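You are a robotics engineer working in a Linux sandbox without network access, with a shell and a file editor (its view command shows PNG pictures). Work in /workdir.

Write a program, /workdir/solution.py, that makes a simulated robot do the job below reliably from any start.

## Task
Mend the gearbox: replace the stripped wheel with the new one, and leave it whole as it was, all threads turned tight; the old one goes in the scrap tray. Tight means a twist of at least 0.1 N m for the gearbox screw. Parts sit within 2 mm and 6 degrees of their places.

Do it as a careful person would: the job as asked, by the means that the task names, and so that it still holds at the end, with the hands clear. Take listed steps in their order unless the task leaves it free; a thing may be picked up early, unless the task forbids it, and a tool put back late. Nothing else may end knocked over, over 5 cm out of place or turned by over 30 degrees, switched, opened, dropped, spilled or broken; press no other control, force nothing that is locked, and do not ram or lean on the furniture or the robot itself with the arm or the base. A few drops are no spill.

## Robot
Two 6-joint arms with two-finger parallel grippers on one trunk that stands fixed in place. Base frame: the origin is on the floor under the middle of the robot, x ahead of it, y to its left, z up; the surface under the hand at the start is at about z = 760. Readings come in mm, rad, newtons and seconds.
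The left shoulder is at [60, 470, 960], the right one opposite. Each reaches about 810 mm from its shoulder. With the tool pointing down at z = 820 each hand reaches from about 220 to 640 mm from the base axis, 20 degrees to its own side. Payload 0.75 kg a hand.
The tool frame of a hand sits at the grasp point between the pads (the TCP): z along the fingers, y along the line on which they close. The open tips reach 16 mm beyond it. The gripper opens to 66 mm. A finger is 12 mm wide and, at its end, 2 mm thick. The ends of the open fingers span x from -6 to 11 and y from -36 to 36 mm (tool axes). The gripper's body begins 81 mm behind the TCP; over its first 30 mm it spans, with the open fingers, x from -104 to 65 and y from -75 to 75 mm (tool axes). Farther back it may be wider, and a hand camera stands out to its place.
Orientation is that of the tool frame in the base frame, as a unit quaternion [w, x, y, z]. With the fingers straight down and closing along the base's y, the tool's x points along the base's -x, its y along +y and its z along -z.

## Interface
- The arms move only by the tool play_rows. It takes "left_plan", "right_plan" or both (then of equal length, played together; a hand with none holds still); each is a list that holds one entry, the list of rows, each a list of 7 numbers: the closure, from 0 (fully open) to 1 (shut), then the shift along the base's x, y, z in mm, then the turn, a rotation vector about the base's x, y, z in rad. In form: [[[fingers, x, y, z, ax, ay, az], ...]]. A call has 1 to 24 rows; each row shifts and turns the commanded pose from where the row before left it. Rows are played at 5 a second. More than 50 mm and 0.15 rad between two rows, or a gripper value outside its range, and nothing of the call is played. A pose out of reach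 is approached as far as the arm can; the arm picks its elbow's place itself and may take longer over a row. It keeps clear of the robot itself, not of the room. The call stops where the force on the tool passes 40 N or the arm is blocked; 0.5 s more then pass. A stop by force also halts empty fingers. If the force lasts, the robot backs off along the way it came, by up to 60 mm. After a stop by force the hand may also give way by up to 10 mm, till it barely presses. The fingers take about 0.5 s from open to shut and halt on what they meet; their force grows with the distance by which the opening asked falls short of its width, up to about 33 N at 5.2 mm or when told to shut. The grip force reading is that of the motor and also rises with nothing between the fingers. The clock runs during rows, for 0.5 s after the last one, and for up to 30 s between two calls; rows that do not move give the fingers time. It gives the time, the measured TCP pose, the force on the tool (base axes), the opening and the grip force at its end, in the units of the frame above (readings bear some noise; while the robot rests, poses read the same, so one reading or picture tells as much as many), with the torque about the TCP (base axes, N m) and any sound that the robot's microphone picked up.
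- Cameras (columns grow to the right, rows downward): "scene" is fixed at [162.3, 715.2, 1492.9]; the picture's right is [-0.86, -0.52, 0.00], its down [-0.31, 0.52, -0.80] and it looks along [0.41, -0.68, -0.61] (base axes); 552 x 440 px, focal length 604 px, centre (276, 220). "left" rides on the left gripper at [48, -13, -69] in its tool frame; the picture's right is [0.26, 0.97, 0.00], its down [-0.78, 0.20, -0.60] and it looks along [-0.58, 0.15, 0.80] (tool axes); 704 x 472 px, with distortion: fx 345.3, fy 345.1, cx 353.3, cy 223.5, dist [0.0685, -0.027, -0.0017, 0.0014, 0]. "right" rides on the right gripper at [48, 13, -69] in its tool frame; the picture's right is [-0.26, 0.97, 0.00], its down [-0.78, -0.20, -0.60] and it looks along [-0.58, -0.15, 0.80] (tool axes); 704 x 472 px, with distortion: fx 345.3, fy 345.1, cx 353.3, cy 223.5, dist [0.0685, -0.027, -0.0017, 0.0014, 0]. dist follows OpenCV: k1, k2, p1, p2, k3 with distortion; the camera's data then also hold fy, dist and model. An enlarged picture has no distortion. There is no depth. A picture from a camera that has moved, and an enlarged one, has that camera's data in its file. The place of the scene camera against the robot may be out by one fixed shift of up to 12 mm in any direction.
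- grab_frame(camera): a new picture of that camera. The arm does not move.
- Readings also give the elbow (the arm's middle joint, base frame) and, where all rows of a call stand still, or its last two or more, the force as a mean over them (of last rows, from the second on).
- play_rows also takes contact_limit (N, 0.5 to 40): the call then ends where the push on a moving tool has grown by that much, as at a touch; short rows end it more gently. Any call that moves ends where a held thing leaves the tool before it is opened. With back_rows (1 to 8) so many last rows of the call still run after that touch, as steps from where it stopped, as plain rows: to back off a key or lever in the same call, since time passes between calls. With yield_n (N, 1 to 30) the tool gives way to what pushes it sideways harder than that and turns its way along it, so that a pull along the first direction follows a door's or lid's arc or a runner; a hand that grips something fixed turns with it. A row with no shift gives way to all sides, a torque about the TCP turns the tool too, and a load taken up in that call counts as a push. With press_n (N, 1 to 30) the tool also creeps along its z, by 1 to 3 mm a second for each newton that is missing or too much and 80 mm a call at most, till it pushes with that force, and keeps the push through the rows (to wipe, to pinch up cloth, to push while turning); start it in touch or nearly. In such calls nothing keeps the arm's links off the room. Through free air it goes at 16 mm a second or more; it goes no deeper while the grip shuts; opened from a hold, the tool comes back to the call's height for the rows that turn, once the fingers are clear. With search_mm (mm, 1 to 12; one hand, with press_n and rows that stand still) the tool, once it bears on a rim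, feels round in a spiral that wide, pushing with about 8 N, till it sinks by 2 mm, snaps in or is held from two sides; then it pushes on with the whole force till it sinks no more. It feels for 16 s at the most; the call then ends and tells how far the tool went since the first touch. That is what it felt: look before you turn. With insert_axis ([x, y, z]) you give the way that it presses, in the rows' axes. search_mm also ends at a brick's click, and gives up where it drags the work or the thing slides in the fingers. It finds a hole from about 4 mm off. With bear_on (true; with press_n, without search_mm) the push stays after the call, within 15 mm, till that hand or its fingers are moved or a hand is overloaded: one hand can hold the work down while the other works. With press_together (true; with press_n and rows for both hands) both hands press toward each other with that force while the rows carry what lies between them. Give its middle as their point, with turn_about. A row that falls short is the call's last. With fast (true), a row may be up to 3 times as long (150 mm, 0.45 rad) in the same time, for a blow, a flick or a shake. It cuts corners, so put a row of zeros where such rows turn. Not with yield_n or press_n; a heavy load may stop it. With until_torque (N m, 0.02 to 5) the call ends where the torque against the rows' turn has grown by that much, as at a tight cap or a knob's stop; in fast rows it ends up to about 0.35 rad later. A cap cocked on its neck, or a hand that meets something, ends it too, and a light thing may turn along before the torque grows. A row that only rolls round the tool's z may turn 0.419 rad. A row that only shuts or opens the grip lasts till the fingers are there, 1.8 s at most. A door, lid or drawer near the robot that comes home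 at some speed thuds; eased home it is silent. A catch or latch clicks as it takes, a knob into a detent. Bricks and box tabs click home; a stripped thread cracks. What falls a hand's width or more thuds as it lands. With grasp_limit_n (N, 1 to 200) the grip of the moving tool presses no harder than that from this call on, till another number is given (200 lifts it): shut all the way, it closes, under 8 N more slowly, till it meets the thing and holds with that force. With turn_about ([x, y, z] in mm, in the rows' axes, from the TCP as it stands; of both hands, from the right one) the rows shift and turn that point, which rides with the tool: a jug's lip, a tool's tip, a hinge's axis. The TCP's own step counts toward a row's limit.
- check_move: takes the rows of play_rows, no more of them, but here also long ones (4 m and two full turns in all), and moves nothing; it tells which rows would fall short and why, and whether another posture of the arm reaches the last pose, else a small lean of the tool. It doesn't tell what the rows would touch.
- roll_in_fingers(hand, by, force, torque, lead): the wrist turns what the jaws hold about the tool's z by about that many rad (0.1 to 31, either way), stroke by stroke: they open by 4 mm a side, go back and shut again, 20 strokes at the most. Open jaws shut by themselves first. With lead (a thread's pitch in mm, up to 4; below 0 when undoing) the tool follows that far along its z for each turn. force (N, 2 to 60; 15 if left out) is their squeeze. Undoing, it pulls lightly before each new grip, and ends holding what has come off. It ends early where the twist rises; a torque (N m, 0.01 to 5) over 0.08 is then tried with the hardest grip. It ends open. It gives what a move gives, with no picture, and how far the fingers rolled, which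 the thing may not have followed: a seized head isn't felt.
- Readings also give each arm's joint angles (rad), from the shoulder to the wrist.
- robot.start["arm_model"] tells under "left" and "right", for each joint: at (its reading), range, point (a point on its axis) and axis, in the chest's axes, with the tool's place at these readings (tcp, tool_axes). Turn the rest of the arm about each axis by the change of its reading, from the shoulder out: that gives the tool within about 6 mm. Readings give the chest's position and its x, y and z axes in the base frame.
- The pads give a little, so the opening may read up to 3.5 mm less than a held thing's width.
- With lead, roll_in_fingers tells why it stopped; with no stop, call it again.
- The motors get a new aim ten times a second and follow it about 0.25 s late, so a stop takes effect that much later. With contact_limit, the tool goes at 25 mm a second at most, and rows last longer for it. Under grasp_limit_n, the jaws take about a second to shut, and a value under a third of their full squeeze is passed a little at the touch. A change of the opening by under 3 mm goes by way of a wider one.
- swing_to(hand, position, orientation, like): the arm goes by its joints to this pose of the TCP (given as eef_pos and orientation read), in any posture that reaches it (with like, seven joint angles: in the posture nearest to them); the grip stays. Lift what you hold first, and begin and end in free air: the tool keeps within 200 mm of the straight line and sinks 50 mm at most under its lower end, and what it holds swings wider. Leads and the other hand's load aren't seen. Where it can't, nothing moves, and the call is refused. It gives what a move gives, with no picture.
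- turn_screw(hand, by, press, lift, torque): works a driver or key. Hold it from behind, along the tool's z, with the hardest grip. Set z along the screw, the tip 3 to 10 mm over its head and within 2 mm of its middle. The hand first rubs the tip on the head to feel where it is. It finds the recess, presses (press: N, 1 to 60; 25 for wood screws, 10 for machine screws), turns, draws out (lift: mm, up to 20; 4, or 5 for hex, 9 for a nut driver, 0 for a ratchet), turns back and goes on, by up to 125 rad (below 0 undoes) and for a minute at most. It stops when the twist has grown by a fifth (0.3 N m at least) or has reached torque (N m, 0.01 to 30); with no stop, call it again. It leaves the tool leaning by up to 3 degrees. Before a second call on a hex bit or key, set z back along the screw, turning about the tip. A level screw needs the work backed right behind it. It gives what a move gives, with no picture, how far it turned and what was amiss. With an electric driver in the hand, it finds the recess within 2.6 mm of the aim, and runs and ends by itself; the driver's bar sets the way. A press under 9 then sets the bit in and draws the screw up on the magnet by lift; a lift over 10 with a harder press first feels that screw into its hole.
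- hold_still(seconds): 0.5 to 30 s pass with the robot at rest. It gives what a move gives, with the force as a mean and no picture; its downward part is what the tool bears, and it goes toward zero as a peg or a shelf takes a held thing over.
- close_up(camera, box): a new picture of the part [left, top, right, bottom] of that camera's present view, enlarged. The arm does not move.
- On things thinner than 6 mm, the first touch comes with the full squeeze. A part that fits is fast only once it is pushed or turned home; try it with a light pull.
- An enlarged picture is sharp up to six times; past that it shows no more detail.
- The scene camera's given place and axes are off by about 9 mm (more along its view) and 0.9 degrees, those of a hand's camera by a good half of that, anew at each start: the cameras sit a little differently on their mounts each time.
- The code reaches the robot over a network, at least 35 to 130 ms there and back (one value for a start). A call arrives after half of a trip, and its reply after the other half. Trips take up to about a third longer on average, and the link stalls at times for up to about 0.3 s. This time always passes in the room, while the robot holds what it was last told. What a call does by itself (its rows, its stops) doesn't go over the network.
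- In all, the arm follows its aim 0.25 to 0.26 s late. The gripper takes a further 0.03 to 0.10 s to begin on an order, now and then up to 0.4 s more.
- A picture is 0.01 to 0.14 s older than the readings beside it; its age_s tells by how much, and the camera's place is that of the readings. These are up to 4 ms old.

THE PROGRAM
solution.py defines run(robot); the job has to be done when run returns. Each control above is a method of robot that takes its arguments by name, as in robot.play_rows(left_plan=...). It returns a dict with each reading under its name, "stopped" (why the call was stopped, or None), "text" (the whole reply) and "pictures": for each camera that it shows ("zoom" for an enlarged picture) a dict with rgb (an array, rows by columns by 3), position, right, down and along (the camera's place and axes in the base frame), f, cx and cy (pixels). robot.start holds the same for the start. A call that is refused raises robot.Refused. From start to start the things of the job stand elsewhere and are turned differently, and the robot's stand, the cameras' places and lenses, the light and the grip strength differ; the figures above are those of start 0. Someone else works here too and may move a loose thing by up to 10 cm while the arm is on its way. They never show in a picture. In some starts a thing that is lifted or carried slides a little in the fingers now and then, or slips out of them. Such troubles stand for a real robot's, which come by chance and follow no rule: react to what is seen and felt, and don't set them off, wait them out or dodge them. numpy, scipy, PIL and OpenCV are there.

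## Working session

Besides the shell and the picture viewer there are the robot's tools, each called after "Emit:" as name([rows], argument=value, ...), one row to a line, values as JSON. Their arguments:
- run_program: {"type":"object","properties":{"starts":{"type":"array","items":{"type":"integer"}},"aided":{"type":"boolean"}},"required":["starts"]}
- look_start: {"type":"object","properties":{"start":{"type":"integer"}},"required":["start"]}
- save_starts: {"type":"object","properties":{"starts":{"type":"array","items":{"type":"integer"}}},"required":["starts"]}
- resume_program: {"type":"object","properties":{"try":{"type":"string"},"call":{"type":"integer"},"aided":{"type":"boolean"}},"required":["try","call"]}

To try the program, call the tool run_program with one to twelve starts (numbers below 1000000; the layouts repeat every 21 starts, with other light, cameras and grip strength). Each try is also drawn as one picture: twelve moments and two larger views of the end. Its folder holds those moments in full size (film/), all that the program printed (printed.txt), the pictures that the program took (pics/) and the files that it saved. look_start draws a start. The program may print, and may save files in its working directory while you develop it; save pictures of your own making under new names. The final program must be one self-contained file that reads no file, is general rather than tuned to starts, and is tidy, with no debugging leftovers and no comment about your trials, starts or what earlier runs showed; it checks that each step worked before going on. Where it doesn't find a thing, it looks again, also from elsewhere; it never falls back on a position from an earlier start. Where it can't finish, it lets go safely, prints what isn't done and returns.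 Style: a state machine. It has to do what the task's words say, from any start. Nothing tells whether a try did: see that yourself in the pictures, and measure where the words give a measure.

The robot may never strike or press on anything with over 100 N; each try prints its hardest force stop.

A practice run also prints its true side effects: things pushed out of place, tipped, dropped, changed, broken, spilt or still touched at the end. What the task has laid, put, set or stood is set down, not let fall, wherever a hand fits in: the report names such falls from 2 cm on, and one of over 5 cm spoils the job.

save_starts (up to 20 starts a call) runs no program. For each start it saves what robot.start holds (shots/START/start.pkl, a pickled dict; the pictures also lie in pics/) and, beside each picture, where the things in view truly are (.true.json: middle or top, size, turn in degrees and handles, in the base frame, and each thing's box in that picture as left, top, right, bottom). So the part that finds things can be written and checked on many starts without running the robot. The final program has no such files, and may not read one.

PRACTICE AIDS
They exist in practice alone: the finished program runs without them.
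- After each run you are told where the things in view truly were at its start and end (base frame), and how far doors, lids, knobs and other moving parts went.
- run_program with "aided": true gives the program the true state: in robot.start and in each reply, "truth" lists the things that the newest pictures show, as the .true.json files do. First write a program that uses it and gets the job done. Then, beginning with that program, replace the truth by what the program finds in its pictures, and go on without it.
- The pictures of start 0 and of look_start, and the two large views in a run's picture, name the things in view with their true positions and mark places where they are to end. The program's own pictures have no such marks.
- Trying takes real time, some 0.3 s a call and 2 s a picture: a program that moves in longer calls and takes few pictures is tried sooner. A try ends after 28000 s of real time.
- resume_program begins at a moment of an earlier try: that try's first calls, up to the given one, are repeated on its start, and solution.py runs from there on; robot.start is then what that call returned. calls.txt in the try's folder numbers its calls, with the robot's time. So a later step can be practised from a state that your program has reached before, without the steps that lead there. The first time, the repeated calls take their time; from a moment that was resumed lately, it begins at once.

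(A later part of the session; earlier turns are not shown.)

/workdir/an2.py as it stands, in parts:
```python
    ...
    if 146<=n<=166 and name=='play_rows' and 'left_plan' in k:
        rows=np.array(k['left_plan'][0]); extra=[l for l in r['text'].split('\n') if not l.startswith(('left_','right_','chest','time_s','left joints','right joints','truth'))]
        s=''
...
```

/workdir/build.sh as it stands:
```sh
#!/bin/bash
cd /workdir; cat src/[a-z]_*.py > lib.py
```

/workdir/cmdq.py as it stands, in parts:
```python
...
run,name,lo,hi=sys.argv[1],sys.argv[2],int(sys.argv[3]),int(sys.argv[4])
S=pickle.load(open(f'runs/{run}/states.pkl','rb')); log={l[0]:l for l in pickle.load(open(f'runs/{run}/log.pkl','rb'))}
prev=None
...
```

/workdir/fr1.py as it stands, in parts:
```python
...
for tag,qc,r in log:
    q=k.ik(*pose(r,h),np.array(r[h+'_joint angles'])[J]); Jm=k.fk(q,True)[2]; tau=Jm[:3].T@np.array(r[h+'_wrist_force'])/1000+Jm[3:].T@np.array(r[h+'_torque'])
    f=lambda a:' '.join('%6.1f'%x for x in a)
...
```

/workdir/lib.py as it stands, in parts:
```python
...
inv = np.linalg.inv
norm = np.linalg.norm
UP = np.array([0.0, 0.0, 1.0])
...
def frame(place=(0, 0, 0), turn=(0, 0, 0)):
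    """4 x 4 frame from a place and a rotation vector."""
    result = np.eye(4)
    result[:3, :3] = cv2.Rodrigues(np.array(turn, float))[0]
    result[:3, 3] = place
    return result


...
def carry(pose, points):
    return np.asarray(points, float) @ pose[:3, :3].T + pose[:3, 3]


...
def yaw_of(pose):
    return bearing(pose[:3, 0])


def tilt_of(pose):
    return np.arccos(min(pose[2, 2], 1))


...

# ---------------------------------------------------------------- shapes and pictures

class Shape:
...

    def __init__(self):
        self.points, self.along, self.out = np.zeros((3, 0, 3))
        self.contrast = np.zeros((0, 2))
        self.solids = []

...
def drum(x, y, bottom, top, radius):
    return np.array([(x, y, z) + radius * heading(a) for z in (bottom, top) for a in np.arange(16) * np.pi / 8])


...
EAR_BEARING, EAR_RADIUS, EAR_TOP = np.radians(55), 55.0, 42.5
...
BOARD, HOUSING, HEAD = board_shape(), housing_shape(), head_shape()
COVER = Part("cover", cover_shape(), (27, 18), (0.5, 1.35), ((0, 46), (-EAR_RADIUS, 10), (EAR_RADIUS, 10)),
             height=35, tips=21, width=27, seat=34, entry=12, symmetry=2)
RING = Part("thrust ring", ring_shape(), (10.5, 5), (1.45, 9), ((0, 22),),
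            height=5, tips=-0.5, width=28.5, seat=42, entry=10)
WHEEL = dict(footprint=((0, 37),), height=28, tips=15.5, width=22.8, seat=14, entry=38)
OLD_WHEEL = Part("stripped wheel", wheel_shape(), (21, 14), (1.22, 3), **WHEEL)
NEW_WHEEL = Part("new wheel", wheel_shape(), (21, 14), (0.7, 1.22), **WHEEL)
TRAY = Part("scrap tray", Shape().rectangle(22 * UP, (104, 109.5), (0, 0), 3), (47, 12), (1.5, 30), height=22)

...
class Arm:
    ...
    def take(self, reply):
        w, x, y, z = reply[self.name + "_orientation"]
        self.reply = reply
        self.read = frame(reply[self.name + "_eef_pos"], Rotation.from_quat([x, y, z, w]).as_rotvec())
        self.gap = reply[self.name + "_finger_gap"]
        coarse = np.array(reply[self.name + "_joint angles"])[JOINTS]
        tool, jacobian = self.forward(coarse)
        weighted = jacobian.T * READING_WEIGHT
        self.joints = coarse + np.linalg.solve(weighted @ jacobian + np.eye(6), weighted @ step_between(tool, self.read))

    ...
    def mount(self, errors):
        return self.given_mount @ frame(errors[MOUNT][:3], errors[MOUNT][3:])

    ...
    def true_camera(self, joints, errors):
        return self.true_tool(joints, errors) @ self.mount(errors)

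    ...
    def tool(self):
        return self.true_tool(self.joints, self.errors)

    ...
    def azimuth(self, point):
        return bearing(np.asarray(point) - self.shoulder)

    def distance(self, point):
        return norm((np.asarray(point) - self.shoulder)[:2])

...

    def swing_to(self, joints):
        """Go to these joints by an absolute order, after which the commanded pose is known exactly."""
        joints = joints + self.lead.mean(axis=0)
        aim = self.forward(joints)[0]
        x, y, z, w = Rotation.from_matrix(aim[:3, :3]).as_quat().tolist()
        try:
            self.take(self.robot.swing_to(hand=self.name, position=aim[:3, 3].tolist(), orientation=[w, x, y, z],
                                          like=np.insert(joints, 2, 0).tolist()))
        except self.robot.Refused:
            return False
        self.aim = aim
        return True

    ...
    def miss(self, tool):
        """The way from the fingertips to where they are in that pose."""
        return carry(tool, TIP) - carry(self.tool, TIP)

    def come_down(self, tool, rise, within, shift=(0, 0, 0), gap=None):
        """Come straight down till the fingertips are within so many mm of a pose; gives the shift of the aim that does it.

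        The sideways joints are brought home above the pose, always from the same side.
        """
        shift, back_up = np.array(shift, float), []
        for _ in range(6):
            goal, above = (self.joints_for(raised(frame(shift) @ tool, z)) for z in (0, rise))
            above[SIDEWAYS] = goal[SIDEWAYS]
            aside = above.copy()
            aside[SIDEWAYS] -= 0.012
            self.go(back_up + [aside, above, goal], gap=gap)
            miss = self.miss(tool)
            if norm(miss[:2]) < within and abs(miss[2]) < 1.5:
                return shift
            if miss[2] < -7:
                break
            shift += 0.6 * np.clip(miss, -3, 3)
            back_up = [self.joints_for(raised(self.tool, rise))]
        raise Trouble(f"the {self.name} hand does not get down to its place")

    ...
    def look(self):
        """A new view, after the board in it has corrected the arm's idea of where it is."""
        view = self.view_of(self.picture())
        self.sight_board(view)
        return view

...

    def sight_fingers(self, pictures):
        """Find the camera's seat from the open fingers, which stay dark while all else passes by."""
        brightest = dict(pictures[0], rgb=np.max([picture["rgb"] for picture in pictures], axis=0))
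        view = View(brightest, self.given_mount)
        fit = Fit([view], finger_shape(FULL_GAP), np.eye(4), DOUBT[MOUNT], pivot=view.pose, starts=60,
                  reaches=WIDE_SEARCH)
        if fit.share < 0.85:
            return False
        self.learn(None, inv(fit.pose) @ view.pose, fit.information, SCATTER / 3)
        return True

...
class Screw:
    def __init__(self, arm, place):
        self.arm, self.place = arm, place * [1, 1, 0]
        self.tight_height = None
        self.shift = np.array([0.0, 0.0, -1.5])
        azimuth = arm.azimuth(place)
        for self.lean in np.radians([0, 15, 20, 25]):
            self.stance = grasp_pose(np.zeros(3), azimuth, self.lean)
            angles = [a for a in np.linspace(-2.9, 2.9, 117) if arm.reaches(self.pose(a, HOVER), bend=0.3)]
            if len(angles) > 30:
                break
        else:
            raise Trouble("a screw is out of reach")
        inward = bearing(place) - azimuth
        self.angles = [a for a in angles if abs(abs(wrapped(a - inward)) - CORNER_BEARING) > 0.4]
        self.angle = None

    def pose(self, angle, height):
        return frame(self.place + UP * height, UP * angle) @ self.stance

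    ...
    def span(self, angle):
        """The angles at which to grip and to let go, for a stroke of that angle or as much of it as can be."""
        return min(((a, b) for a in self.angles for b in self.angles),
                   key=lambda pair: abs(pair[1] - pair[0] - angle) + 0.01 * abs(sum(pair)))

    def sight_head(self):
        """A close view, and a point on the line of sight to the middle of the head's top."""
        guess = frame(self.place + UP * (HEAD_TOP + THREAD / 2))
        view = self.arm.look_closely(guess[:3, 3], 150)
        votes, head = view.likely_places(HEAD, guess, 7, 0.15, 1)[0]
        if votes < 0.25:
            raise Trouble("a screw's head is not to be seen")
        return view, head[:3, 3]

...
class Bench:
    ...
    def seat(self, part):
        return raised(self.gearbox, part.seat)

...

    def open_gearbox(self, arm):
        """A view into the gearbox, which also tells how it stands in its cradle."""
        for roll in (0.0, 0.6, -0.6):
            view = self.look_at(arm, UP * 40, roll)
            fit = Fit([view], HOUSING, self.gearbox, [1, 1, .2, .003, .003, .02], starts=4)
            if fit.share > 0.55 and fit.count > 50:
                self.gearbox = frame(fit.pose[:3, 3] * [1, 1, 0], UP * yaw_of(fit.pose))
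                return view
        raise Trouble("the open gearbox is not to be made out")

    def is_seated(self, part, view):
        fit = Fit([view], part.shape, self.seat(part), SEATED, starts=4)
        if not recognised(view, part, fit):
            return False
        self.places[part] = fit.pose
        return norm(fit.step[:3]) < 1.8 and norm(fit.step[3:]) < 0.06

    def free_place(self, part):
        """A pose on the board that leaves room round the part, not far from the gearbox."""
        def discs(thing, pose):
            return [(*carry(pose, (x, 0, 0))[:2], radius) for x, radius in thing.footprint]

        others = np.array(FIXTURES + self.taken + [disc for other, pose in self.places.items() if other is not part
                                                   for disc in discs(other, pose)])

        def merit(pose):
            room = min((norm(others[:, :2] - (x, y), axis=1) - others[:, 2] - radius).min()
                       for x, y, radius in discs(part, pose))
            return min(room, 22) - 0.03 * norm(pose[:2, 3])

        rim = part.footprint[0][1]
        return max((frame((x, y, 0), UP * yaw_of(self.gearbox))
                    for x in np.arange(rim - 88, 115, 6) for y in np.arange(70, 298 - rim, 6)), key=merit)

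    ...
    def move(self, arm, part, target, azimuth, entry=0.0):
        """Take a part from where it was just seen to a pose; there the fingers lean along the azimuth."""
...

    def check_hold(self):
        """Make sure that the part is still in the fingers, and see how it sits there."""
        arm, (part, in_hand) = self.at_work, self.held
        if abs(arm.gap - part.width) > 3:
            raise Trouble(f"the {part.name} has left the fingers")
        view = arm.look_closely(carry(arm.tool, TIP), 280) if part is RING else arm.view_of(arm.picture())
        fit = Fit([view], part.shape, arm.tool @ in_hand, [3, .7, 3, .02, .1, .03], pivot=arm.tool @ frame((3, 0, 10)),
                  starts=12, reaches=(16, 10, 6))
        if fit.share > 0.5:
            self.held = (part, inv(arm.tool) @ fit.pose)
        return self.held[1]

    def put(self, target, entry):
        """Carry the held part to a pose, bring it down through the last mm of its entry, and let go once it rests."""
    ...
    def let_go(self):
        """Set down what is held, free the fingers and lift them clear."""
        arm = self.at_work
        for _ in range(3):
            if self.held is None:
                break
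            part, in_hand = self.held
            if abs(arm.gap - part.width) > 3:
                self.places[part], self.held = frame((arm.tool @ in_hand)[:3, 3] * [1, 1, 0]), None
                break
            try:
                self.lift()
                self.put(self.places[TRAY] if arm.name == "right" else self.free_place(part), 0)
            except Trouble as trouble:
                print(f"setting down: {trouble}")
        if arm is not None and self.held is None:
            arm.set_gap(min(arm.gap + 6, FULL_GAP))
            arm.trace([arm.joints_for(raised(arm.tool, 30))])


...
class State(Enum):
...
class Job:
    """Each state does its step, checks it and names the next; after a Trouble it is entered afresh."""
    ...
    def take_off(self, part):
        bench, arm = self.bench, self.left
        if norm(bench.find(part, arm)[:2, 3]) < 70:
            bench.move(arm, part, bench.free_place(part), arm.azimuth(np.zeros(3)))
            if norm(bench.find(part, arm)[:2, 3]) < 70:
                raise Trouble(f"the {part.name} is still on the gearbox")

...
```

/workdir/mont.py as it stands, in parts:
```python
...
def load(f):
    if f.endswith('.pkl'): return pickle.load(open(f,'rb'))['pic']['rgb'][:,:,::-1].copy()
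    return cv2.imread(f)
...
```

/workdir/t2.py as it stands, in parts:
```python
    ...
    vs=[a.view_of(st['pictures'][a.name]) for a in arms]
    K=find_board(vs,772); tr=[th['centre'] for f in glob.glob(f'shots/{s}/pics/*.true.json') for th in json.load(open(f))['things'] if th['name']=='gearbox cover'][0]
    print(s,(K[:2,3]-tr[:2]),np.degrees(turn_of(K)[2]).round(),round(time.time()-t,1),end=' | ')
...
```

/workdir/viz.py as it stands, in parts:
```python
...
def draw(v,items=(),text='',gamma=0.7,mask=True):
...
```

```bash
cd /workdir; python3 - <<'E'
p='src/f_job.py'; s=open(p).read()
s=s.replace('''    def free_place(self, part):
        """A pose on the board that leaves room round the part, not far from the gearbox."""''','''    def free_place(self, part, yaws):
        """A pose on the board, at one of these yaws, that leaves room round the part and is near the gearbox."""''')
s=s.replace('''        return max((frame((x, y, 0), UP * yaw_of(self.gearbox))
                    for x in''','''        return max((frame((x, y, 0), UP * yaw) for yaw in yaws
                    for x in''')
s=s.replace("self.put(self.places[TRAY] if arm.name == \"right\" else self.free_place(part), 0)","""yaw = yaw_of(arm.tool @ in_hand)
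                self.put(frame(self.places[TRAY][:3, 3], UP * yaw) if arm.name == "right" else self.free_place(part, [yaw]), 0)""")
open(p,'w').write(s)
p='src/g_states.py'; s=open(p).read()
s=s.replace('''            bench.move(arm, part, bench.free_place(part), arm.azimuth(np.zeros(3)))
''','''            yaw = yaw_of(bench.gearbox)
            place = bench.free_place(part, yaw + np.array([0.0, 0.4, 0.8]))
            bench.move(arm, part, place, arm.azimuth(np.zeros(3)) + yaw_of(place) - yaw)
''')
open(p,'w').write(s)
E
cp harness.py harness_old.py
cat > harness.py <<'E'
import sys,pickle,time,os,traceback,copyreg,functools
sys.path.insert(0,'/workdir')
import numpy as np, cv2, lib, viz
from lib import *
def part_by_name(n): return {p.name:p for p in (COVER,RING,OLD_WHEEL,NEW_WHEEL,TRAY)}[n]
copyreg.pickle(Part,lambda p:(part_by_name,(p.name,)))
LOG=open('dev.txt','w',buffering=1) if os.path.basename(os.getcwd())!='workdir' else sys.stdout
def log(*a): print(f'[{SPY.n} {SPY.t:.0f}]',*a,file=LOG)
def say(*a): log(*a); print(f'[{SPY.n}]',*a,flush=True)
lib.print=say
class Spy:
    def __init__(s,robot,n=0):
        s._r=robot; s.start=robot.start; s.Refused=robot.Refused; s.n=n; s.t=0; s.log=[]; s.last=None; s.truth=None; s.origin=None
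        s.see(robot.start)
    def see(s,r):
        if r.get('truth'):
            s.truth=r['truth']
            for t in s.truth:
                if t['name']=='gearbox kit board': s.origin=np.array([t['centre'][0]-40,t['centre'][1]+20,772])
    def __getattr__(s,name):
        f=getattr(s._r,name)
        def call(**k):
            try: r=f(**k)
            except s.Refused as e: log('REFUSED',name,e); raise
            s.n+=1; s.t=r.get('time_s',s.t); s.last=r; s.see(r)
            if r.get('stopped'): log(f'STOP {name}:',r['stopped'])
            text=' / '.join(l for l in r['text'].split('\n') if not l.startswith(('left_','right_','chest','time_s','left joints','right joints','truth')))
            if any(w in text for w in('out of reach','sound','heard','thud','click','crack')): log(f'{name}:',text[:300])
            s.log.append((s.n,name,k,{a:b for a,b in r.items() if a not in('pictures','truth')}))
            return r
        return call
def show(v,items=(),tag=''):
    cv2.imwrite(f'v{SPY.n:04d}_{tag}.jpg',viz.draw(v,items,f'{SPY.n} {tag}'),[1,88])
def keep(v,tag,**extra):
    d=dict(v.__dict__); d['rgb']=v.rgb.astype(np.uint8); d.pop('gray'); d.pop('fit',None); d.pop('picture',None); d['hidden']=np.packbits(v.hidden); d.update(extra)
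    pickle.dump(d,open(f'k{SPY.n:04d}_{tag}.pkl','wb'))
NAMES={'cover':'gearbox cover','thrust ring':'brass thrust ring','stripped wheel':'stripped wheel','new wheel':'wheel','scrap tray':'scrap tray'}
def truth(name):
    return ' '.join('T(%d,%d,%d y%d t%d)'%(*(np.array(t['centre'][:2])-SPY.origin[:2]),t['foot_top_z'][name=='gearbox screw']-772,t['yaw'],t['tilt']) for t in SPY.truth or [] if t['name']==NAMES.get(name,name) and SPY.origin is not None and 'centre' in t)
def P(pose): return 'None' if pose is None else '(%.1f,%.1f,%.1f y%.1f t%.1f)'%(*pose[:3,3],np.degrees(yaw_of(pose)),np.degrees(tilt_of(pose)))
def V(v): return '('+','.join('%.1f'%x for x in v)+')'
def patch(owner,name):
    f=getattr(owner,name)
    def deco(g):
        setattr(owner,name,lambda *a,**k:g(f,*a,**k))
    return deco
FITS=[]
@patch(Fit,'__init__')
def _(f,s,*a,**k): f(s,*a,**k); FITS.append(s); del FITS[:-80]
def fit_of(pose):
    return next((x for x in FITS[::-1] if x.pose is pose),None)
def F(x): return '' if x is None else f'n{x.count} s{x.share:.2f} dev{norm(x.deviation):.1f}'
def tint(v,part,pose): r,h=part.face; return 'tint%.2f'%v.tint(carry(pose,drum(0,0,h,h,r)))
@patch(Arm,'sight_board')
def _(f,s,v):
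    before=s.true_camera(v.joints,s.errors); ok=f(s,v); x=FITS[-1]
    tip=lambda c:carry(c@inv(s.mount(s.errors)),(4,0,16)); seen=inv(x.pose)@before
    log(f'   board {s.name} {ok} {F(x)} innov',V(tip(seen)-tip(before)),'resid',V(tip(seen)-tip(s.true_camera(v.joints,s.errors))))
    if JOB.state is State.LOCATE or not ok: show(v,[(BOARD,np.eye(4) if ok else x.pose)],'board')
    return ok
@patch(Arm,'sight_fingers')
def _(f,s,p):
    e=s.errors.copy(); ok=f(s,p); log('   fingers',s.name,ok,F(FITS[-1]),'change',V(s.errors[6:9]-e[6:9]),V((s.errors[9:12]-e[9:12])*1e3),'off',V(s.errors[:6]*1e3)); return ok
@patch(lib,'spot')
def _(f,v,part,guess,half):
    t=time.process_time(); pose=f(v,part,guess,half); log('  spot',part.name,half,P(pose),F(fit_of(pose)),tint(v,part,pose) if pose is not None else '',truth(part.name),'%.1fs'%(time.process_time()-t))
    show(v,[(part.shape,guess if pose is None else pose)],'spot'); keep(v,'spot',guess=guess,half=half,part=part.name); return pose
@patch(Bench,'open_gearbox')
def _(f,s,arm):
    v=f(s,arm); log('  housing',P(s.gearbox),F(FITS[-1])); return v
@patch(Bench,'is_seated')
def _(f,s,part,v):
    ok=f(s,part,v); x=FITS[-1]; log('  seated',part.name,ok,P(x.pose),F(x),tint(v,part,x.pose),truth(part.name)); show(v,[(part.shape,x.pose)],'seated'); keep(v,'seated',guess=s.seat(part),part=part.name); return ok
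@patch(Bench,'check_hold')
def _(f,s):
    part,before=s.held; r=f(s); x=FITS[-1]; log('  hold',part.name,'gap',s.at_work.gap,P(x.pose),F(x),'step',V(x.step*[1,1,1,57,57,57]),truth(part.name)); show(x.views[0],[(part.shape,x.pose)],'hold'); keep(x.views[0],'hold',guess=x.guess,pivot=x.pivot,part=part.name); return r
@patch(Bench,'pick')
def _(f,s,arm,part,pose,tool):
    log('  pick',part.name,P(pose),'lean %.1f'%np.degrees(np.pi-tilt_of(tool))); f(s,arm,part,pose,tool); log('  picked gap',arm.gap,'F',arm.reply[arm.name+'_wrist_force'])
@patch(Bench,'lower')
def _(f,s,tool,h):
    r=f(s,tool,h); a=s.at_work; log('  lowered %.1f'%r,P(a.tool@s.held[1]),'F',a.reply[a.name+'_wrist_force'],'gap',a.gap); return r
@patch(Arm,'come_down')
def _(f,s,tool,*a,**k):
    n=SPY.n
    try: r=f(s,tool,*a,**k); return r
    finally: log('   down x%d'%(SPY.n-n),'miss',V(s.miss(tool)),'shift',V(locals().get('r',())),'F',s.reply[s.name+'_wrist_force'],'bend %.2f'%s.joints[2])
@patch(Screw,'__init__')
def _(f,s,arm,place):
    f(s,arm,place); log('  screw',V(place),arm.name,'dist %.0f'%arm.distance(place),'lean %.0f'%np.degrees(s.lean),'span',V(s.span(7)),V(s.span(-.95)))
@patch(Screw,'sight_head')
def _(f,s):
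    v,p=f(s); log('   head',V(p-s.place)); show(v,[(HEAD,frame(p))],'head'); keep(v,'head',point=p); return v,p
@patch(Screw,'rise')
def _(f,s):
    r=f(s); log('  rise %.2f'%r,'top %.2f'%(r+s.tight_height),V(s.place),truth('gearbox screw')); return r
@patch(Screw,'stroke')
def _(f,s,last):
    first=s.angle; n=len(SPY.log); r=f(s,last); h=s.arm.name; a,b=SPY.log[-3][3],SPY.log[-2][3]
    log('  stroke %.2f..%.2f'%(first,last),r,'gap',a[h+'_finger_gap'],b[h+'_finger_gap'],'grip',b[h+'_gripper_force'],'end',V(s.arm.miss(s.pose(last,EAR_TOP))),'F',b[h+'_wrist_force'],'M',b[h+'_torque'][2]); return r
LAST={}
@patch(Screw,'recess')
def _(f,s):
    r=f(s)
    if id(s) in LAST: log('  ncc %.2f'%cv2.matchTemplate(LAST[id(s)],r[4:-4,4:-4],cv2.TM_CCOEFF_NORMED).max(),truth('gearbox screw'))
    LAST[id(s)]=r; return r
STOP_AT=None
class Halt(Exception): pass
@patch(Job,'step')
def _(f,s):
    _state(); log('=====',s.state.name); print(f'{s.state.name}@{SPY.n}',end=' ')
    if s.state is STOP_AT: raise Halt
    return f(s)
JOB=None
def _state():
    job=JOB
    if job is None or SPY.n in SPY.states: return
    b=job.bench; r=b.robot; b.robot=None; old={}
    for n,a in b.arms.items(): a.robot=None; old[n]=a.reply,a.first_picture; a.first_picture=None; a.reply={k:v for k,v in a.reply.items() if k not in('pictures','truth')}
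    try: SPY.states[SPY.n]=pickle.dumps(job)
    finally:
        b.robot=r
        for n,a in b.arms.items(): a.robot=r; a.reply,a.first_picture=old[n]
for _n in('swing_to','picture'):
    @patch(Arm,_n)
    def _(f,s,*a,**k): _state(); return f(s,*a,**k)
def begin(robot,run=None,n=None):
    global SPY,JOB
    if run is None:
        SPY=Spy(robot); SPY.states={}; JOB=Job(SPY)
    else:
        first,origin=pickle.load(open(f'/workdir/runs/{run}/first.pkl','rb'))
        states={k:v for k,v in pickle.load(open(f'/workdir/runs/{run}/states.pkl','rb')).items() if k<=n}; job=pickle.loads(states.pop(n))
        SPY=Spy(robot,n); SPY.states=states; job.bench.robot=SPY; SPY.origin=origin
        for a in job.bench.arms.values():
            a.robot=SPY; a.first_picture=first[a.name]
            if a.name+'_eef_pos' in robot.start: a.take(robot.start)
        JOB=job
    pickle.dump(({n:a.first_picture for n,a in JOB.bench.arms.items()},SPY.origin),open('first.pkl','wb'))
    return JOB
def end():
    _state(); pickle.dump(SPY.states,open('states.pkl','wb')); pickle.dump(SPY.log,open('log.pkl','wb')); say('END t %.0f cpu %.0f'%(SPY.t,time.process_time()))
def guarded(f):
    def run(robot):
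        try: f(robot)
        except Halt: pass
        except Exception: traceback.print_exc(file=sys.stdout); traceback.print_exc(file=LOG)
        finally: end()
    return run
E
cat > dev_full.py <<'E'
import sys; sys.path.insert(0,'/workdir')
import harness
@harness.guarded
def run(robot):
    harness.begin(robot).run()
E
cp dev_full.py solution.py; ./build.sh; python3 -c "import harness"; python3 -m pyflakes lib.py 2>&1 | head; df -h /workdir | tail -1
```

```text
python3.13: No module named pyflakes
/dev/vda        252G  2.1G   80G   3% /
```

Emit:
run_program(starts=[0,2,16], aided=true)

```text
start 0: the program ran to its end; ended at 170 s after 93 calls; force stops 0; side effects: none; picture: runs/035_start0/film.png
truly, at the start (base frame, mm): wheel middle [479.0, 178.0, 786.0], turned 69.0 degrees; gearbox cover middle [405.0, -10.0, 824.0], turned -125.0 degrees; gearbox screw middle [437.0, 35.0, 812.0], turned -90.0 degrees; gearbox screw middle [374.0, -55.0, 812.0], turned -90.0 degrees; scrap top [500.0, -280.0, 776.0], turned -90.0 degrees; yellow stubby screwdriver middle [375.0, -261.0, 820.0], turned 96.0 degrees; spare wiper motor middle [423.0, -69.0, 802.0], turned -90.0 degrees; gearbox kit board middle [445.0, -30.0, 784.0], turned -90.0 degrees; scrap tray middle [500.0, -280.0, 785.0], turned -90.0 degrees; red motor switch middle [638.0, -260.0, 878.0], turned to 12.0 degrees (shut -12.0, open 12.0); black switch box middle [638.0, -260.0, 865.0], turned -90.0 degrees
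truly, at the end (base frame, mm): wheel middle [479.0, 178.0, 786.0], turned 69.0 degrees; gearbox cover middle [405.0, -10.0, 824.0], turned -125.0 degrees; gearbox screw middle [437.0, 35.0, 812.0], turned -90.0 degrees; gearbox screw middle [374.0, -55.0, 812.0], turned -90.0 degrees; scrap top [500.0, -280.0, 776.0], turned -90.0 degrees; yellow stubby screwdriver middle [375.0, -261.0, 820.0], turned 96.0 degrees; scrap tray middle [500.0, -280.0, 785.0], turned -90.0 degrees; red motor switch middle [638.0, -260.0, 878.0], turned to 12.0 degrees (shut -12.0, open 12.0); spare wiper motor middle [423.0, -69.0, 802.0], turned -90.0 degrees; black switch box middle [638.0, -260.0, 865.0], turned -90.0 degrees; red supply lead middle [650.0, -400.0, 861.0]; black test lead middle [669.0, -493.0, 871.0]; gearbox kit board middle [445.0, -30.0, 784.0], turned -90.0 degrees
truly, parts that move: red motor switch turns from -12 (shut) to 12 (open) degrees: 12 at the start, 12 to 12 on the way, 12 at the end; yellow pointer turns from 0 (shut) to 140 (open) degrees: 97 at the start, 97 to 97 on the way, 97 at the end
LOCATE@0 UNDO_SCREWS@42 [48] undo the screws: a screw's head is not to be seen
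UNDO_SCREWS@50 [58] undo the screws: a screw's head is not to be seen
UNDO_SCREWS@60 [68] undo the screws: a screw's head is not to be seen
UNDO_SCREWS@70 [78] undo the screws: a screw's head is not to be seen
UNDO_SCREWS@80 [88] undo the screws: a screw's head is not to be seen
[90] Not done: undo the screws; take off the cover; take off the thrust ring; put the stripped wheel in the scrap tray; fit the new wheel; fit the thrust ring; fit the cover; turn the screws tight
[93] END t 170 cpu 24

start 2: the program ran to its end; ended at 967 s after 517 calls; force stops 0; side effects: none; picture: runs/035_start2/film.png
truly, at the start (base frame, mm): wheel middle [447.0, 164.0, 786.0], turned 82.0 degrees; gearbox cover middle [455.0, -60.0, 824.0], turned -125.0 degrees; gearbox screw middle [487.0, -15.0, 812.0], turned -90.0 degrees; gearbox screw middle [424.0, -105.0, 812.0], turned -90.0 degrees; scrap top [550.0, -330.0, 776.0], turned -90.0 degrees; yellow stubby screwdriver middle [425.0, -311.0, 820.0], turned 96.0 degrees; spare wiper motor middle [473.0, -119.0, 802.0], turned -90.0 degrees; scrap tray middle [550.0, -330.0, 785.0], turned -90.0 degrees; gearbox kit board middle [495.0, -80.0, 784.0], turned -90.0 degrees; red motor switch middle [688.0, -310.0, 878.0], turned to 12.0 degrees (shut -12.0, open 12.0); black switch box middle [688.0, -310.0, 865.0], turned -90.0 degrees; red supply lead middle [700.0, -450.0, 861.0]; red battery lead middle [743.0, -150.0, 880.0]
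truly, at the end (base frame, mm): wheel middle [447.0, 164.0, 786.0], turned 82.0 degrees; gearbox cover middle [454.0, -59.0, 824.0], turned -125.0 degrees; gearbox screw middle [485.0, -14.0, 818.0], turned 33.0 degrees; gearbox screw middle [422.0, -104.0, 819.0], turned -50.0 degrees; scrap top [550.0, -330.0, 776.0], turned -90.0 degrees; yellow stubby screwdriver middle [425.0, -311.0, 820.0], turned 96.0 degrees; scrap tray middle [550.0, -330.0, 785.0], turned -90.0 degrees; spare wiper motor middle [472.0, -118.0, 802.0], turned -90.0 degrees; red motor switch middle [688.0, -310.0, 878.0], turned to 12.0 degrees (shut -12.0, open 12.0); black switch box middle [688.0, -310.0, 865.0], turned -90.0 degrees; gearbox kit board middle [495.0, -80.0, 784.0], turned -90.0 degrees; red supply lead middle [700.0, -450.0, 861.0]
truly, parts that move: red motor switch turns from -12 (shut) to 12 (open) degrees: 12 at the start, 12 to 12 on the way, 12 at the end
LOCATE@0 UNDO_SCREWS@42 [268] undo the screws: the right hand does not get down to its place
UNDO_SCREWS@270 [295] undo the screws: the right hand does not get down to its place
UNDO_SCREWS@297 [322] undo the screws: the right hand does not get down to its place
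UNDO_SCREWS@324 [357] undo the screws: the right hand does not get down to its place
UNDO_SCREWS@359 [512] undo the screws: the right hand does not get down to its place
[514] Not done: undo the screws; take off the cover; take off the thrust ring; put the stripped wheel in the scrap tray; fit the new wheel; fit the thrust ring; fit the cover; turn the screws tight
[517] END t 967 cpu 37

start 16: the program ran to its end; ended at 621 s after 330 calls; force stops 3, the hardest at 50 N; side effects: none; picture: runs/035_start16/film.png
truly, at the start (base frame, mm): wheel middle [451.0, 425.0, 786.0], turned -140.0 degrees; gearbox cover middle [405.0, 140.0, 824.0], turned -125.0 degrees; gearbox screw middle [437.0, 185.0, 812.0], turned -90.0 degrees; gearbox screw middle [374.0, 95.0, 812.0], turned -90.0 degrees; scrap top [500.0, -130.0, 776.0], turned -90.0 degrees; yellow stubby screwdriver middle [375.0, -111.0, 820.0], turned 96.0 degrees; spare wiper motor middle [423.0, 81.0, 802.0], turned -90.0 degrees; gearbox kit board middle [445.0, 120.0, 784.0], turned -90.0 degrees; scrap tray middle [500.0, -130.0, 785.0], turned -90.0 degrees; red motor switch middle [638.0, -111.0, 878.0], turned to 12.0 degrees (shut -12.0, open 12.0); black switch box middle [638.0, -110.0, 865.0], turned -90.0 degrees; red battery lead middle [693.0, 50.0, 880.0]; red supply lead middle [650.0, -250.0, 861.0]; gearbox leaflet middle [715.0, 413.0, 893.0], turned -97.0 degrees; red crocodile clip middle [759.0, 22.0, 963.0], turned -85.0 degrees; black battery lead middle [751.0, -127.0, 895.0]
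truly, at the end (base frame, mm): wheel middle [451.0, 425.0, 786.0], turned -140.0 degrees; brass thrust ring middle [379.0, 356.0, 774.0], turned -99.0 degrees; gearbox cover middle [372.0, 270.0, 789.0], turned -125.0 degrees; stripped wheel middle [403.0, 139.0, 800.0], turned -91.0 degrees; scrap top [500.0, -130.0, 776.0], turned -90.0 degrees; yellow stubby screwdriver middle [375.0, -112.0, 820.0], turned 96.0 degrees; gearbox kit board middle [445.0, 120.0, 784.0], turned -90.0 degrees; spare wiper motor middle [422.0, 80.0, 802.0], turned -89.0 degrees; scrap tray middle [500.0, -130.0, 785.0], turned -90.0 degrees; red supply lead middle [650.0, -250.0, 861.0]; black test lead middle [669.0, -344.0, 871.0]; red motor switch middle [638.0, -111.0, 878.0], turned to 12.0 degrees (shut -12.0, open 12.0); white sensor cable middle [711.0, -397.0, 872.0]; black switch box middle [638.0, -110.0, 865.0], turned -90.0 degrees; black crocodile clip middle [717.0, -295.0, 886.0], turned -90.0 degrees
truly, parts that move: red motor switch turns from -12 (shut) to 12 (open) degrees: 12 at the start, 12 to 12 on the way, 12 at the end; yellow pointer turns from 0 (shut) to 140 (open) degrees: 97 at the start, 97 to 97 on the way, 97 at the end
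LOCATE@0 UNDO_SCREWS@42 COVER_OFF@225 RING_OFF@247 [263] take off the thrust ring: the thrust ring does not go down to its place
[271] setting down: the thrust ring does not go down to its place
[279] setting down: the thrust ring does not go down to its place
[287] setting down: the thrust ring does not go down to its place
RING_OFF@287 [297] take off the thrust ring: the left arm was stopped: stopped in row 5 (left hand): the force on the tool passed its limit at 50 N (the readings are from after the stop); the commanded pose is now the measured one
RING_OFF@299 [306] take off the thrust ring: the left arm was stopped: stopped in row 5 (left hand): the force on the tool passed its limit at 43 N (the readings are from after the stop); the commanded pose is now the measured one
RING_OFF@308 [316] take off the thrust ring: the left arm was stopped: stopped in row 5 (left hand): the force on the tool passed its limit at 42 N (the readings are from after the stop); the commanded pose is now the measured one
RING_OFF@318 [325] take off the thrust ring: the left hand does not get down to its place
[327] Not done: take off the thrust ring; put the stripped wheel in the scrap tray; fit the new wheel; fit the thrust ring; fit the cover; turn the screws tight
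[330] END t 620 cpu 41
```

```bash
cd /workdir; head -45 runs/035_start0/dev.txt | cut -c1-200; echo; cut -c1-200 runs/035_start16/dev.txt | grep -v 'board .* True' | sed -n 1,140p
```

```text
[0 0] ===== LOCATE
[0 0]    board right True n230 s1.00 dev1.8 innov (-17.5,21.0,7.1) resid (-0.0,0.1,-0.0)
[1 8]    board left True n244 s0.98 dev1.3 innov (-2.9,13.6,-0.8) resid (-0.0,0.0,-0.0)
[5 19]    board right True n174 s0.96 dev1.7 innov (4.8,-9.4,0.0) resid (0.0,-0.1,0.0)
[8 24]    board right True n190 s0.98 dev1.6 innov (-2.5,1.3,0.6) resid (-0.1,0.1,0.3)
[12 33]    board right True n116 s0.94 dev1.1 innov (-0.3,-0.7,0.2) resid (-0.0,-0.1,0.2)
[15 38]    board right True n137 s0.99 dev0.6 innov (-0.0,0.1,0.2) resid (0.0,0.0,0.1)
[15 38]    fingers right True n128 s1.00 dev2.3 change (0.2,2.4,-3.5) (0.3,-3.3,3.6) off (-3.4,-1.0,8.5,-28.8,1.2,-26.9)
[21 50]    board left True n153 s0.99 dev2.4 innov (-6.8,-6.1,-0.1) resid (-0.0,-0.1,-0.0)
[24 55]    board left True n189 s0.99 dev1.7 innov (8.3,0.7,0.7) resid (0.0,-0.0,0.3)
[28 64]    board left True n92 s1.00 dev0.5 innov (-0.1,0.3,-0.0) resid (-0.1,0.1,0.0)
[31 69]    board left True n129 s0.98 dev0.3 innov (-0.2,-0.1,-0.1) resid (-0.1,-0.0,-0.0)
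[31 69]    fingers left True n128 s1.00 dev2.1 change (0.1,-0.2,0.1) (0.4,-0.8,1.8) off (6.4,-1.6,-0.2,7.0,-19.0,43.3)
[35 75]    board left True n120 s1.00 dev0.9 innov (0.9,-0.2,0.1) resid (0.2,-0.1,-0.1)
[35 75]   spot new wheel 200 (74.0,188.2,0.3 y-0.1 t0.5) n102 s0.85 dev0.5 tint1.03 T(74,188,0 y69 t0) 0.5s
[38 79]    board left True n69 s1.00 dev0.9 innov (0.1,0.4,-0.4) resid (0.1,0.4,-0.3)
[38 79]   spot new wheel 25 (74.5,187.6,-0.0 y-0.1 t0.3) n111 s0.93 dev0.5 tint1.05 T(74,188,0 y69 t0) 0.1s
[42 83]    board left True n114 s1.00 dev0.6 innov (-0.3,0.1,-0.2) resid (-0.1,0.1,-0.2)
[42 83]   spot cover 25 (-0.1,0.1,34.1 y143.9 t0.4) n92 s0.62 dev0.4 tint0.96 T(0,0,34 y-125 t0) 1.4s
[42 83]   screw (-44.5,32.4,0.0) left dist 541 lean 0 span (-2.9,2.9) (0.5,-0.5)
[42 83]   screw (44.4,-32.3,0.0) right dist 575 lean 0 span (-2.9,2.9) (0.0,-0.9)
[42 83] ===== UNDO_SCREWS
[48 96] undo the screws: a screw's head is not to be seen
[50 99] ===== UNDO_SCREWS
[54 106]    head (-4.6,5.1,50.0)
[58 113] undo the screws: a screw's head is not to be seen
[60 115] ===== UNDO_SCREWS
[64 122]    head (-3.0,4.5,50.0)
[68 129] undo the screws: a screw's head is not to be seen
[70 131] ===== UNDO_SCREWS
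[74 138]    head (-2.5,4.5,50.0)
[78 146] undo the screws: a screw's head is not to be seen
[80 148] ===== UNDO_SCREWS
[84 155]    head (-3.0,4.8,50.0)
[88 162] undo the screws: a screw's head is not to be seen
[90 164] Not done: undo the screws; take off the cover; take off the thrust ring; put the stripped wheel in the scrap tray; fit the new wheel; fit the thrust ring; fit the cover; turn the screws tight
[93 170] END t 170 cpu 24

[0 0] ===== LOCATE
[15 38]    fingers right True n128 s1.00 dev1.4 change (0.1,0.6,-1.3) (-0.5,-3.3,2.8) off (0.4,1.8,-8.3,-9.6,-3.0,-24.5)
[31 71]    fingers left True n128 s1.00 dev2.1 change (0.2,1.9,-3.4) (0.2,0.2,0.0) off (3.6,-1.6,11.7,-32.5,-8.1,6.7)
[35 77]   spot new wheel 200 (46.1,284.8,-0.8 y-0.7 t0.1) n119 s0.99 dev1.0 tint1.02 T(46,285,0 y-140 t0) 0.4s
[38 80]   spot new wheel 25 (46.1,284.3,-0.0 y-0.4 t0.3) n114 s0.95 dev0.8 tint1.02 T(46,285,0 y-140 t0) 0.1s
[42 86]   spot cover 25 (-0.3,0.4,34.4 y55.0 t0.6) n104 s0.78 dev0.7 tint0.97 T(0,0,34 y-125 t0) 1.5s
[42 86]   screw (31.2,45.5,0.0) left dist 470 lean 0 span (-2.9,2.2) (0.2,-0.8)
[42 86]   screw (-31.9,-44.6,0.0) left dist 486 lean 0 span (-2.9,2.9) (0.2,-0.8)
[42 86] ===== UNDO_SCREWS
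[46 94]    head (-0.1,-1.6,50.0)
[49 100]    head (1.1,1.2,50.0)
[49 100]   rise 0.00 top 46.89 (31.8,45.2,0.0) T(32,45,47 y-90 t0) T(-31,-45,47 y-90 t0)
[53 108]    down x1 miss (0.3,-1.2,-0.1) shift (0.0,0.0,-1.5) F [0.3, 2.0, 9.9] bend 1.55
[57 121]   stroke -2.90..2.20 True gap 9.5 9.5 grip 30.0 end (-0.7,-0.7,-1.5) F [6.3, -4.0, 4.5] M -0.13
[62 131]    down x1 miss (0.3,-0.5,0.1) shift (0.1,-0.4,-1.5) F [1.3, 0.1, 9.3] bend 1.54
[66 145]   stroke -2.90..2.20 True gap 9.5 9.5 grip 30.2 end (-0.2,-0.6,-1.6) F [6.4, -3.9, 4.1] M -0.16
[71 155]    down x1 miss (0.1,-1.1,-0.2) shift (0.2,-0.6,-1.5) F [0.4, 2.1, 7.9] bend 1.54
[75 168]   stroke -2.90..2.20 True gap 9.4 9.3 grip 30.4 end (1.2,-1.1,-0.7) F [6.9, -4.6, 2.8] M -0.16
[80 179]    down x1 miss (-0.6,0.5,-0.3) shift (0.3,-1.0,-1.5) F [-0.4, 0.7, 9.4] bend 1.54
[83 185]   stroke -2.90..2.20 True gap 9.5 9.5 grip 29.9 end (-0.9,1.1,-1.1) F [-0.1, -0.2, 3.8] M -0.13
[88 195]    down x1 miss (0.1,-0.5,0.0) shift (0.1,-0.8,-1.5) F [2.3, 0.1, 11.7] bend 1.54
[92 207]   stroke -2.90..2.20 True gap 9.8 9.8 grip 30.3 end (-0.8,0.3,-1.3) F [2.9, -2.8, 5.6] M -0.08
[97 218]    down x1 miss (-0.4,-0.3,-0.0) shift (0.1,-1.0,-1.5) F [1.0, 1.1, 9.0] bend 1.54
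[100 224]   stroke -2.90..2.20 True gap 9.4 9.4 grip 30.2 end (-0.9,1.2,-0.7) F [3.7, -3.0, 4.0] M -0.1
[105 234]    down x1 miss (0.3,-0.0,-0.1) shift (-0.1,-1.1,-1.5) F [0.9, 1.0, 8.8] bend 1.54
[108 240]   stroke -2.90..2.20 True gap 9.7 9.6 grip 30.1 end (-0.7,0.3,-0.8) F [4.0, -2.9, 3.2] M -0.06
[112 250]    down x1 miss (0.5,-0.1,-0.0) shift (0.0,-1.1,-1.5) F [1.3, 0.4, 8.7] bend 1.53
[115 255]   stroke -1.65..1.60 True gap 9.9 9.8 grip 30.1 end (-0.8,0.9,-0.6) F [0.8, 0.2, 4.6] M -0.14
[119 258]    head (0.7,1.6,50.0)
[123 266]    head (-0.1,-0.8,50.0)
[123 266]   rise 5.54 top 52.43 (32.0,45.7,0.0) T(32,46,53 y-20 t0) T(-32,-44,47 y-90 t0)
[127 273]    down x1 miss (-0.2,0.4,-0.1) shift (0.2,-1.1,-1.5) F [0.4, 1.2, 7.2] bend 1.54
[130 279]   stroke -2.90..2.20 True gap 9.7 9.6 grip 29.9 end (-0.8,1.0,-1.0) F [5.8, -3.5, -0.2] M -0.07
[134 289]    down x1 miss (-0.6,0.7,-0.1) shift (0.1,-1.0,-1.5) F [2.1, 0.7, 8.6] bend 1.52
[137 296]   stroke -1.20..1.25 True gap 9.7 9.8 grip 30.2 end (-1.7,0.6,-2.0) F [2.8, -2.4, 0.8] M -0.11
[142 302]    head (-0.2,-0.9,50.0)
[145 308]    head (1.9,1.5,50.0)
[145 308]   rise 0.00 top 46.81 (-30.8,-44.4,0.0) T(33,45,53 y58 t0) T(-31,-44,47 y-90 t0)
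[149 315]    down x1 miss (-0.2,-0.0,-0.0) shift (0.0,0.0,-1.5) F [1.7, -0.4, 7.7] bend 1.46
[152 323]   stroke -2.90..2.90 True gap 9.5 9.4 grip 30.0 end (0.6,1.1,-1.7) F [1.2, -1.4, 2.1] M -0.1
[157 334]    down x1 miss (-0.2,-0.0,-0.1) shift (-0.1,-0.0,-1.5) F [1.1, 0.3, 6.6] bend 1.46
[160 342]   stroke -2.90..2.90 True gap 9.5 9.5 grip 30.1 end (0.8,2.3,-0.9) F [4.5, -5.1, 3.7] M -0.12
[165 353]    down x1 miss (-0.6,-0.5,0.2) shift (-0.1,-0.0,-1.5) F [1.4, -0.5, 7.1] bend 1.46
[168 362]   stroke -2.90..2.90 True gap 9.7 9.7 grip 29.7 end (0.7,1.5,-1.6) F [2.4, -4.2, 2.4] M -0.09
[173 373]    down x1 miss (-0.1,0.2,0.1) shift (-0.3,-0.2,-1.5) F [0.3, 1.4, 7.7] bend 1.46
[176 382]   stroke -2.90..2.90 True gap 9.7 9.7 grip 29.6 end (-0.1,0.9,-1.6) F [4.7, -5.5, 2.2] M -0.06
[181 393]    down x1 miss (-0.2,0.1,-0.1) shift (-0.4,-0.1,-1.5) F [1.2, -0.5, 7.1] bend 1.46
[184 400]   stroke -2.90..2.90 True gap 9.7 9.7 grip 29.8 end (1.4,0.9,-1.6) F [2.5, -2.0, 2.0] M -0.08
[189 412]    down x1 miss (-0.2,-0.3,-0.1) shift (-0.5,-0.1,-1.5) F [0.2, -1.0, 8.5] bend 1.46
[193 421]   stroke -2.90..2.90 True gap 9.7 9.7 grip 30.1 end (1.0,1.1,-1.7) F [5.0, -6.0, 3.3] M -0.1
[198 433]    down x1 miss (0.1,-0.4,-0.2) shift (-0.5,-0.2,-1.5) F [1.8, -0.4, 9.4] bend 1.45
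[201 440]   stroke -1.90..2.25 True gap 9.8 9.8 grip 30.0 end (0.2,0.9,-1.4) F [4.6, -6.9, 3.0] M -0.04
[205 444]    head (0.8,0.0,50.0)
[209 451]    head (-0.9,-2.1,50.0)
[209 451]   rise 5.73 top 52.54 (-31.0,-45.3,0.0) T(32,45,53 y58 t0) T(-31,-45,53 y-25 t0)
[213 458]    down x1 miss (-0.3,0.1,-0.2) shift (-0.5,-0.4,-1.5) F [0.7, 0.9, 6.5] bend 1.46
[217 468]   stroke -2.90..2.90 True gap 9.4 9.4 grip 30.4 end (0.3,1.5,-0.8) F [6.7, -6.9, 2.4] M -0.06
[221 477]    down x1 miss (0.1,0.0,0.0) shift (-0.6,-0.3,-1.5) F [1.5, 1.7, 7.8] bend 1.43
[224 481]   stroke -0.90..0.85 True gap 9.6 9.7 grip 29.6 end (0.9,0.3,-1.3) F [-0.7, 1.1, -0.3] M -0.22
[225 482] ===== COVER_OFF
[229 487]   spot cover 25 (-0.1,1.3,34.4 y54.1 t0.6) n103 s0.74 dev0.4 tint0.98 T(0,1,34 y-126 t0) 1.8s
[229 487]   pick cover (-0.1,1.3,34.4 y54.1 t0.6) lean 9.8
[233 496]    down x2 miss (0.5,0.2,-0.3) shift (-0.5,-0.5,0.2) F [1.0, -0.9, 3.6] bend 1.66
[235 498]   picked gap 26.6 F [0.6, 0.2, -4.2]
[238 501]   hold cover gap 26.6 (-32.9,129.7,77.8 y56.8 t1.6) n75 s0.82 dev2.0 step (-0.7,0.1,0.8,-2.0,-0.3,-1.3) T(-33,129,75 y-123 t2)
[239 503]    down x1 miss (-0.3,-0.4,-1.3) shift (0.0,0.0,0.0) F [1.6, 0.3, 2.8] bend 2.15
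[241 505]   lowered 0.2 (-34.0,130.8,0.2 y55.1 t0.3) F [-4.2, 4.0, 10.0] gap 26.6
[247 512]   spot cover 25 (-33.3,130.2,0.8 y55.0 t0.7) n117 s0.82 dev1.0 tint0.97 T(-33,130,0 y-125 t0) 1.0s
[247 512] ===== RING_OFF
[251 517]   spot thrust ring 25 (-2.3,0.7,42.5 y55.1 t0.4) n72 s0.88 dev0.8 tint2.82 T(-2,0,42 y-89 t0) 0.1s
[251 517]   pick thrust ring (-2.3,0.7,42.5 y55.1 t0.4) lean 10.3
[254 522]    down x1 miss (-0.3,-0.0,1.0) shift (-0.0,-0.0,-1.0) F [1.7, 0.1, 2.8] bend 1.69
[256 524]   picked gap 29.0 F [0.9, 0.2, -5.0]
[259 527]   hold thrust ring gap 28.4 (55.4,101.4,74.7 y55.7 t0.9) n53 s0.82 dev0.3 step (-0.2,-0.1,-0.0,0.1,0.5,-0.0) T(56,101,74 y-99 t1)
[260 529]    down x1 miss (-0.1,-0.1,1.1) shift (0.0,0.0,0.0) F [1.3, -0.1, 3.9] bend 1.77
[262 531]   lowered 2.7 (55.8,98.8,2.7 y55.3 t0.4) F [-1.5, 0.5, 14.7] gap 28.4
[263 533] take off the thrust ring: the thrust ring does not go down to its place
[267 536]   hold thrust ring gap 28.4 (55.9,166.3,76.2 y56.1 t0.4) n56 s0.86 dev0.1 step (0.0,-0.0,-0.1,0.1,0.1,-0.0) T(57,166,75 y-99 t0)
[268 538]    down x1 miss (0.1,0.2,0.8) shift (0.0,0.0,0.0) F [1.0, -0.3, 2.8] bend 1.90
[270 540]   lowered 2.7 (55.1,165.2,2.7 y55.9 t0.2) F [-5.5, 1.9, 17.9] gap 28.4
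[271 542] setting down: the thrust ring does not go down to its place
[275 545]   hold thrust ring gap 28.4 (113.4,191.6,73.7 y56.3 t0.1) n56 s0.86 dev0.2 step (-0.1,0.0,0.1,-0.2,-0.0,0.1) T(115,191,73 y-99 t0)
[276 547]    down x1 miss (0.7,-0.2,1.4) shift (0.0,0.0,0.0) F [1.5, 0.3, 3.1] bend 1.67
[278 549]   lowered 2.3 (116.1,189.1,2.3 y55.9 t0.4) F [-0.1, 1.2, 14.0] gap 28.4
[279 551] setting down: the thrust ring does not go down to its place
[283 555]   hold thrust ring gap 28.4 (-39.4,219.8,78.8 y56.0 t0.7) n52 s0.80 dev0.2 step (0.1,-0.0,-0.1,0.2,-0.1,-0.1) T(-40,220,78 y-99 t1)
[284 557]    down x1 miss (-1.2,0.7,-0.1) shift (0.0,0.0,0.0) F [0.8, 0.4, 3.2] bend 2.33
[286 560]   lowered 2.5 (-40.0,219.5,2.5 y55.9 t0.6) F [-6.9, 3.1, 22.1] gap 28.4
[287 561] setting down: the thrust ring does not go down to its place
[287 561] ===== RING_OFF
[290 566] play_rows: heard: thud
[291 566]   spot thrust ring 25 None   T(-26,216,0 y-99 t0) 0.5s
[291 566]   spot thrust ring 130 (18.3,-12.9,1.9 y0.0 t1.8) n45 s0.62 dev0.8 tint1.93 T(-26,216,0 y-99 t0) 0.5s
[294 570]   spot thrust ring 25 (14.7,-10.4,1.3 y-0.1 t4.8) n35 s0.65 dev0.3 tint1.86 T(-26,216,0 y-99 t0) 0.4s
[294 570]   pick thrust ring (14.7,-10.4,1.3 y55.0 t4.8) lean 10.9
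[297 575] STOP play_rows: stopped in row 5 (left hand): the force on the tool passed its limit at 50 N (the readings are from after the stop); the commanded pose is now the measured one
[297 575]    down x1 miss (-3.2,0.5,-28.7) shift () F [-0.9, 0.4, 3.9] bend 1.60
[297 575] take off the thrust ring: the left arm was stopped: stopped in row 5 (left hand): the force on the tool passed its limit at 50 N (the readings are from after the stop); the commanded pose is
[299 578] ===== RING_OFF
[303 581]   spot thrust ring 25 (16.9,-11.3,-0.1 y0.1 t0.2) n51 s0.62 dev0.2 tint1.88 T(-26,216,0 y-99 t0) 0.3s
[303 581]   pick thrust ring (16.9,-11.3,-0.1 y55.1 t0.2) lean 9.9
[306 587] STOP play_rows: stopped in row 5 (left hand): the force on the tool passed its limit at 43 N (the readings are from after the stop); the commanded pose is now the measured one
[306 587]    down x1 miss (-9.0,2.1,-38.5) shift () F [-3.2, 1.2, 2.6] bend 1.58
[306 587] take off the thrust ring: the left arm was stopped: stopped in row 5 (left hand): the force on the tool passed its limit at 43 N (the readings are from after the stop); the commanded pose is
[308 590] ===== RING_OFF
[312 593]   spot thrust ring 25 (17.4,-13.3,0.2 y0.1 t0.4) n50 s0.62 dev0.5 tint1.85 T(-26,216,0 y-99 t0) 0.5s
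[312 593]   pick thrust ring (17.4,-13.3,0.2 y55.1 t0.4) lean 10.2
[316 600] STOP play_rows: stopped in row 5 (left hand): the force on the tool passed its limit at 42 N (the readings are from after the stop); the commanded pose is now the measured one
[316 600]    down x1 miss (-8.7,2.0,-38.2) shift () F [1.4, 0.2, 4.6] bend 1.58
[316 600] take off the thrust ring: the left arm was stopped: stopped in row 5 (left hand): the force on the tool passed its limit at 42 N (the readings are from after the stop); the commanded pose is
[318 602] ===== RING_OFF
[322 606]   spot thrust ring 25 (13.9,-11.8,6.0 y0.4 t5.7) n40 s0.70 dev1.4 tint1.88 T(-26,216,0 y-99 t0) 0.4s
[322 606]   pick thrust ring (13.9,-11.8,6.0 y55.3 t5.7) lean 4.7
[325 612]    down x1 miss (-0.9,1.4,-21.0) shift () F [-9.0, 9.1, 36.5] bend 1.48
[325 612] take off the thrust ring: the left hand does not get down to its place
[327 615] Not done: take off the thrust ring; put the stripped wheel in the scrap tray; fit the new wheel; fit the thrust ring; fit the cover; turn the screws tight
[330 620] END t 620 cpu 41
```

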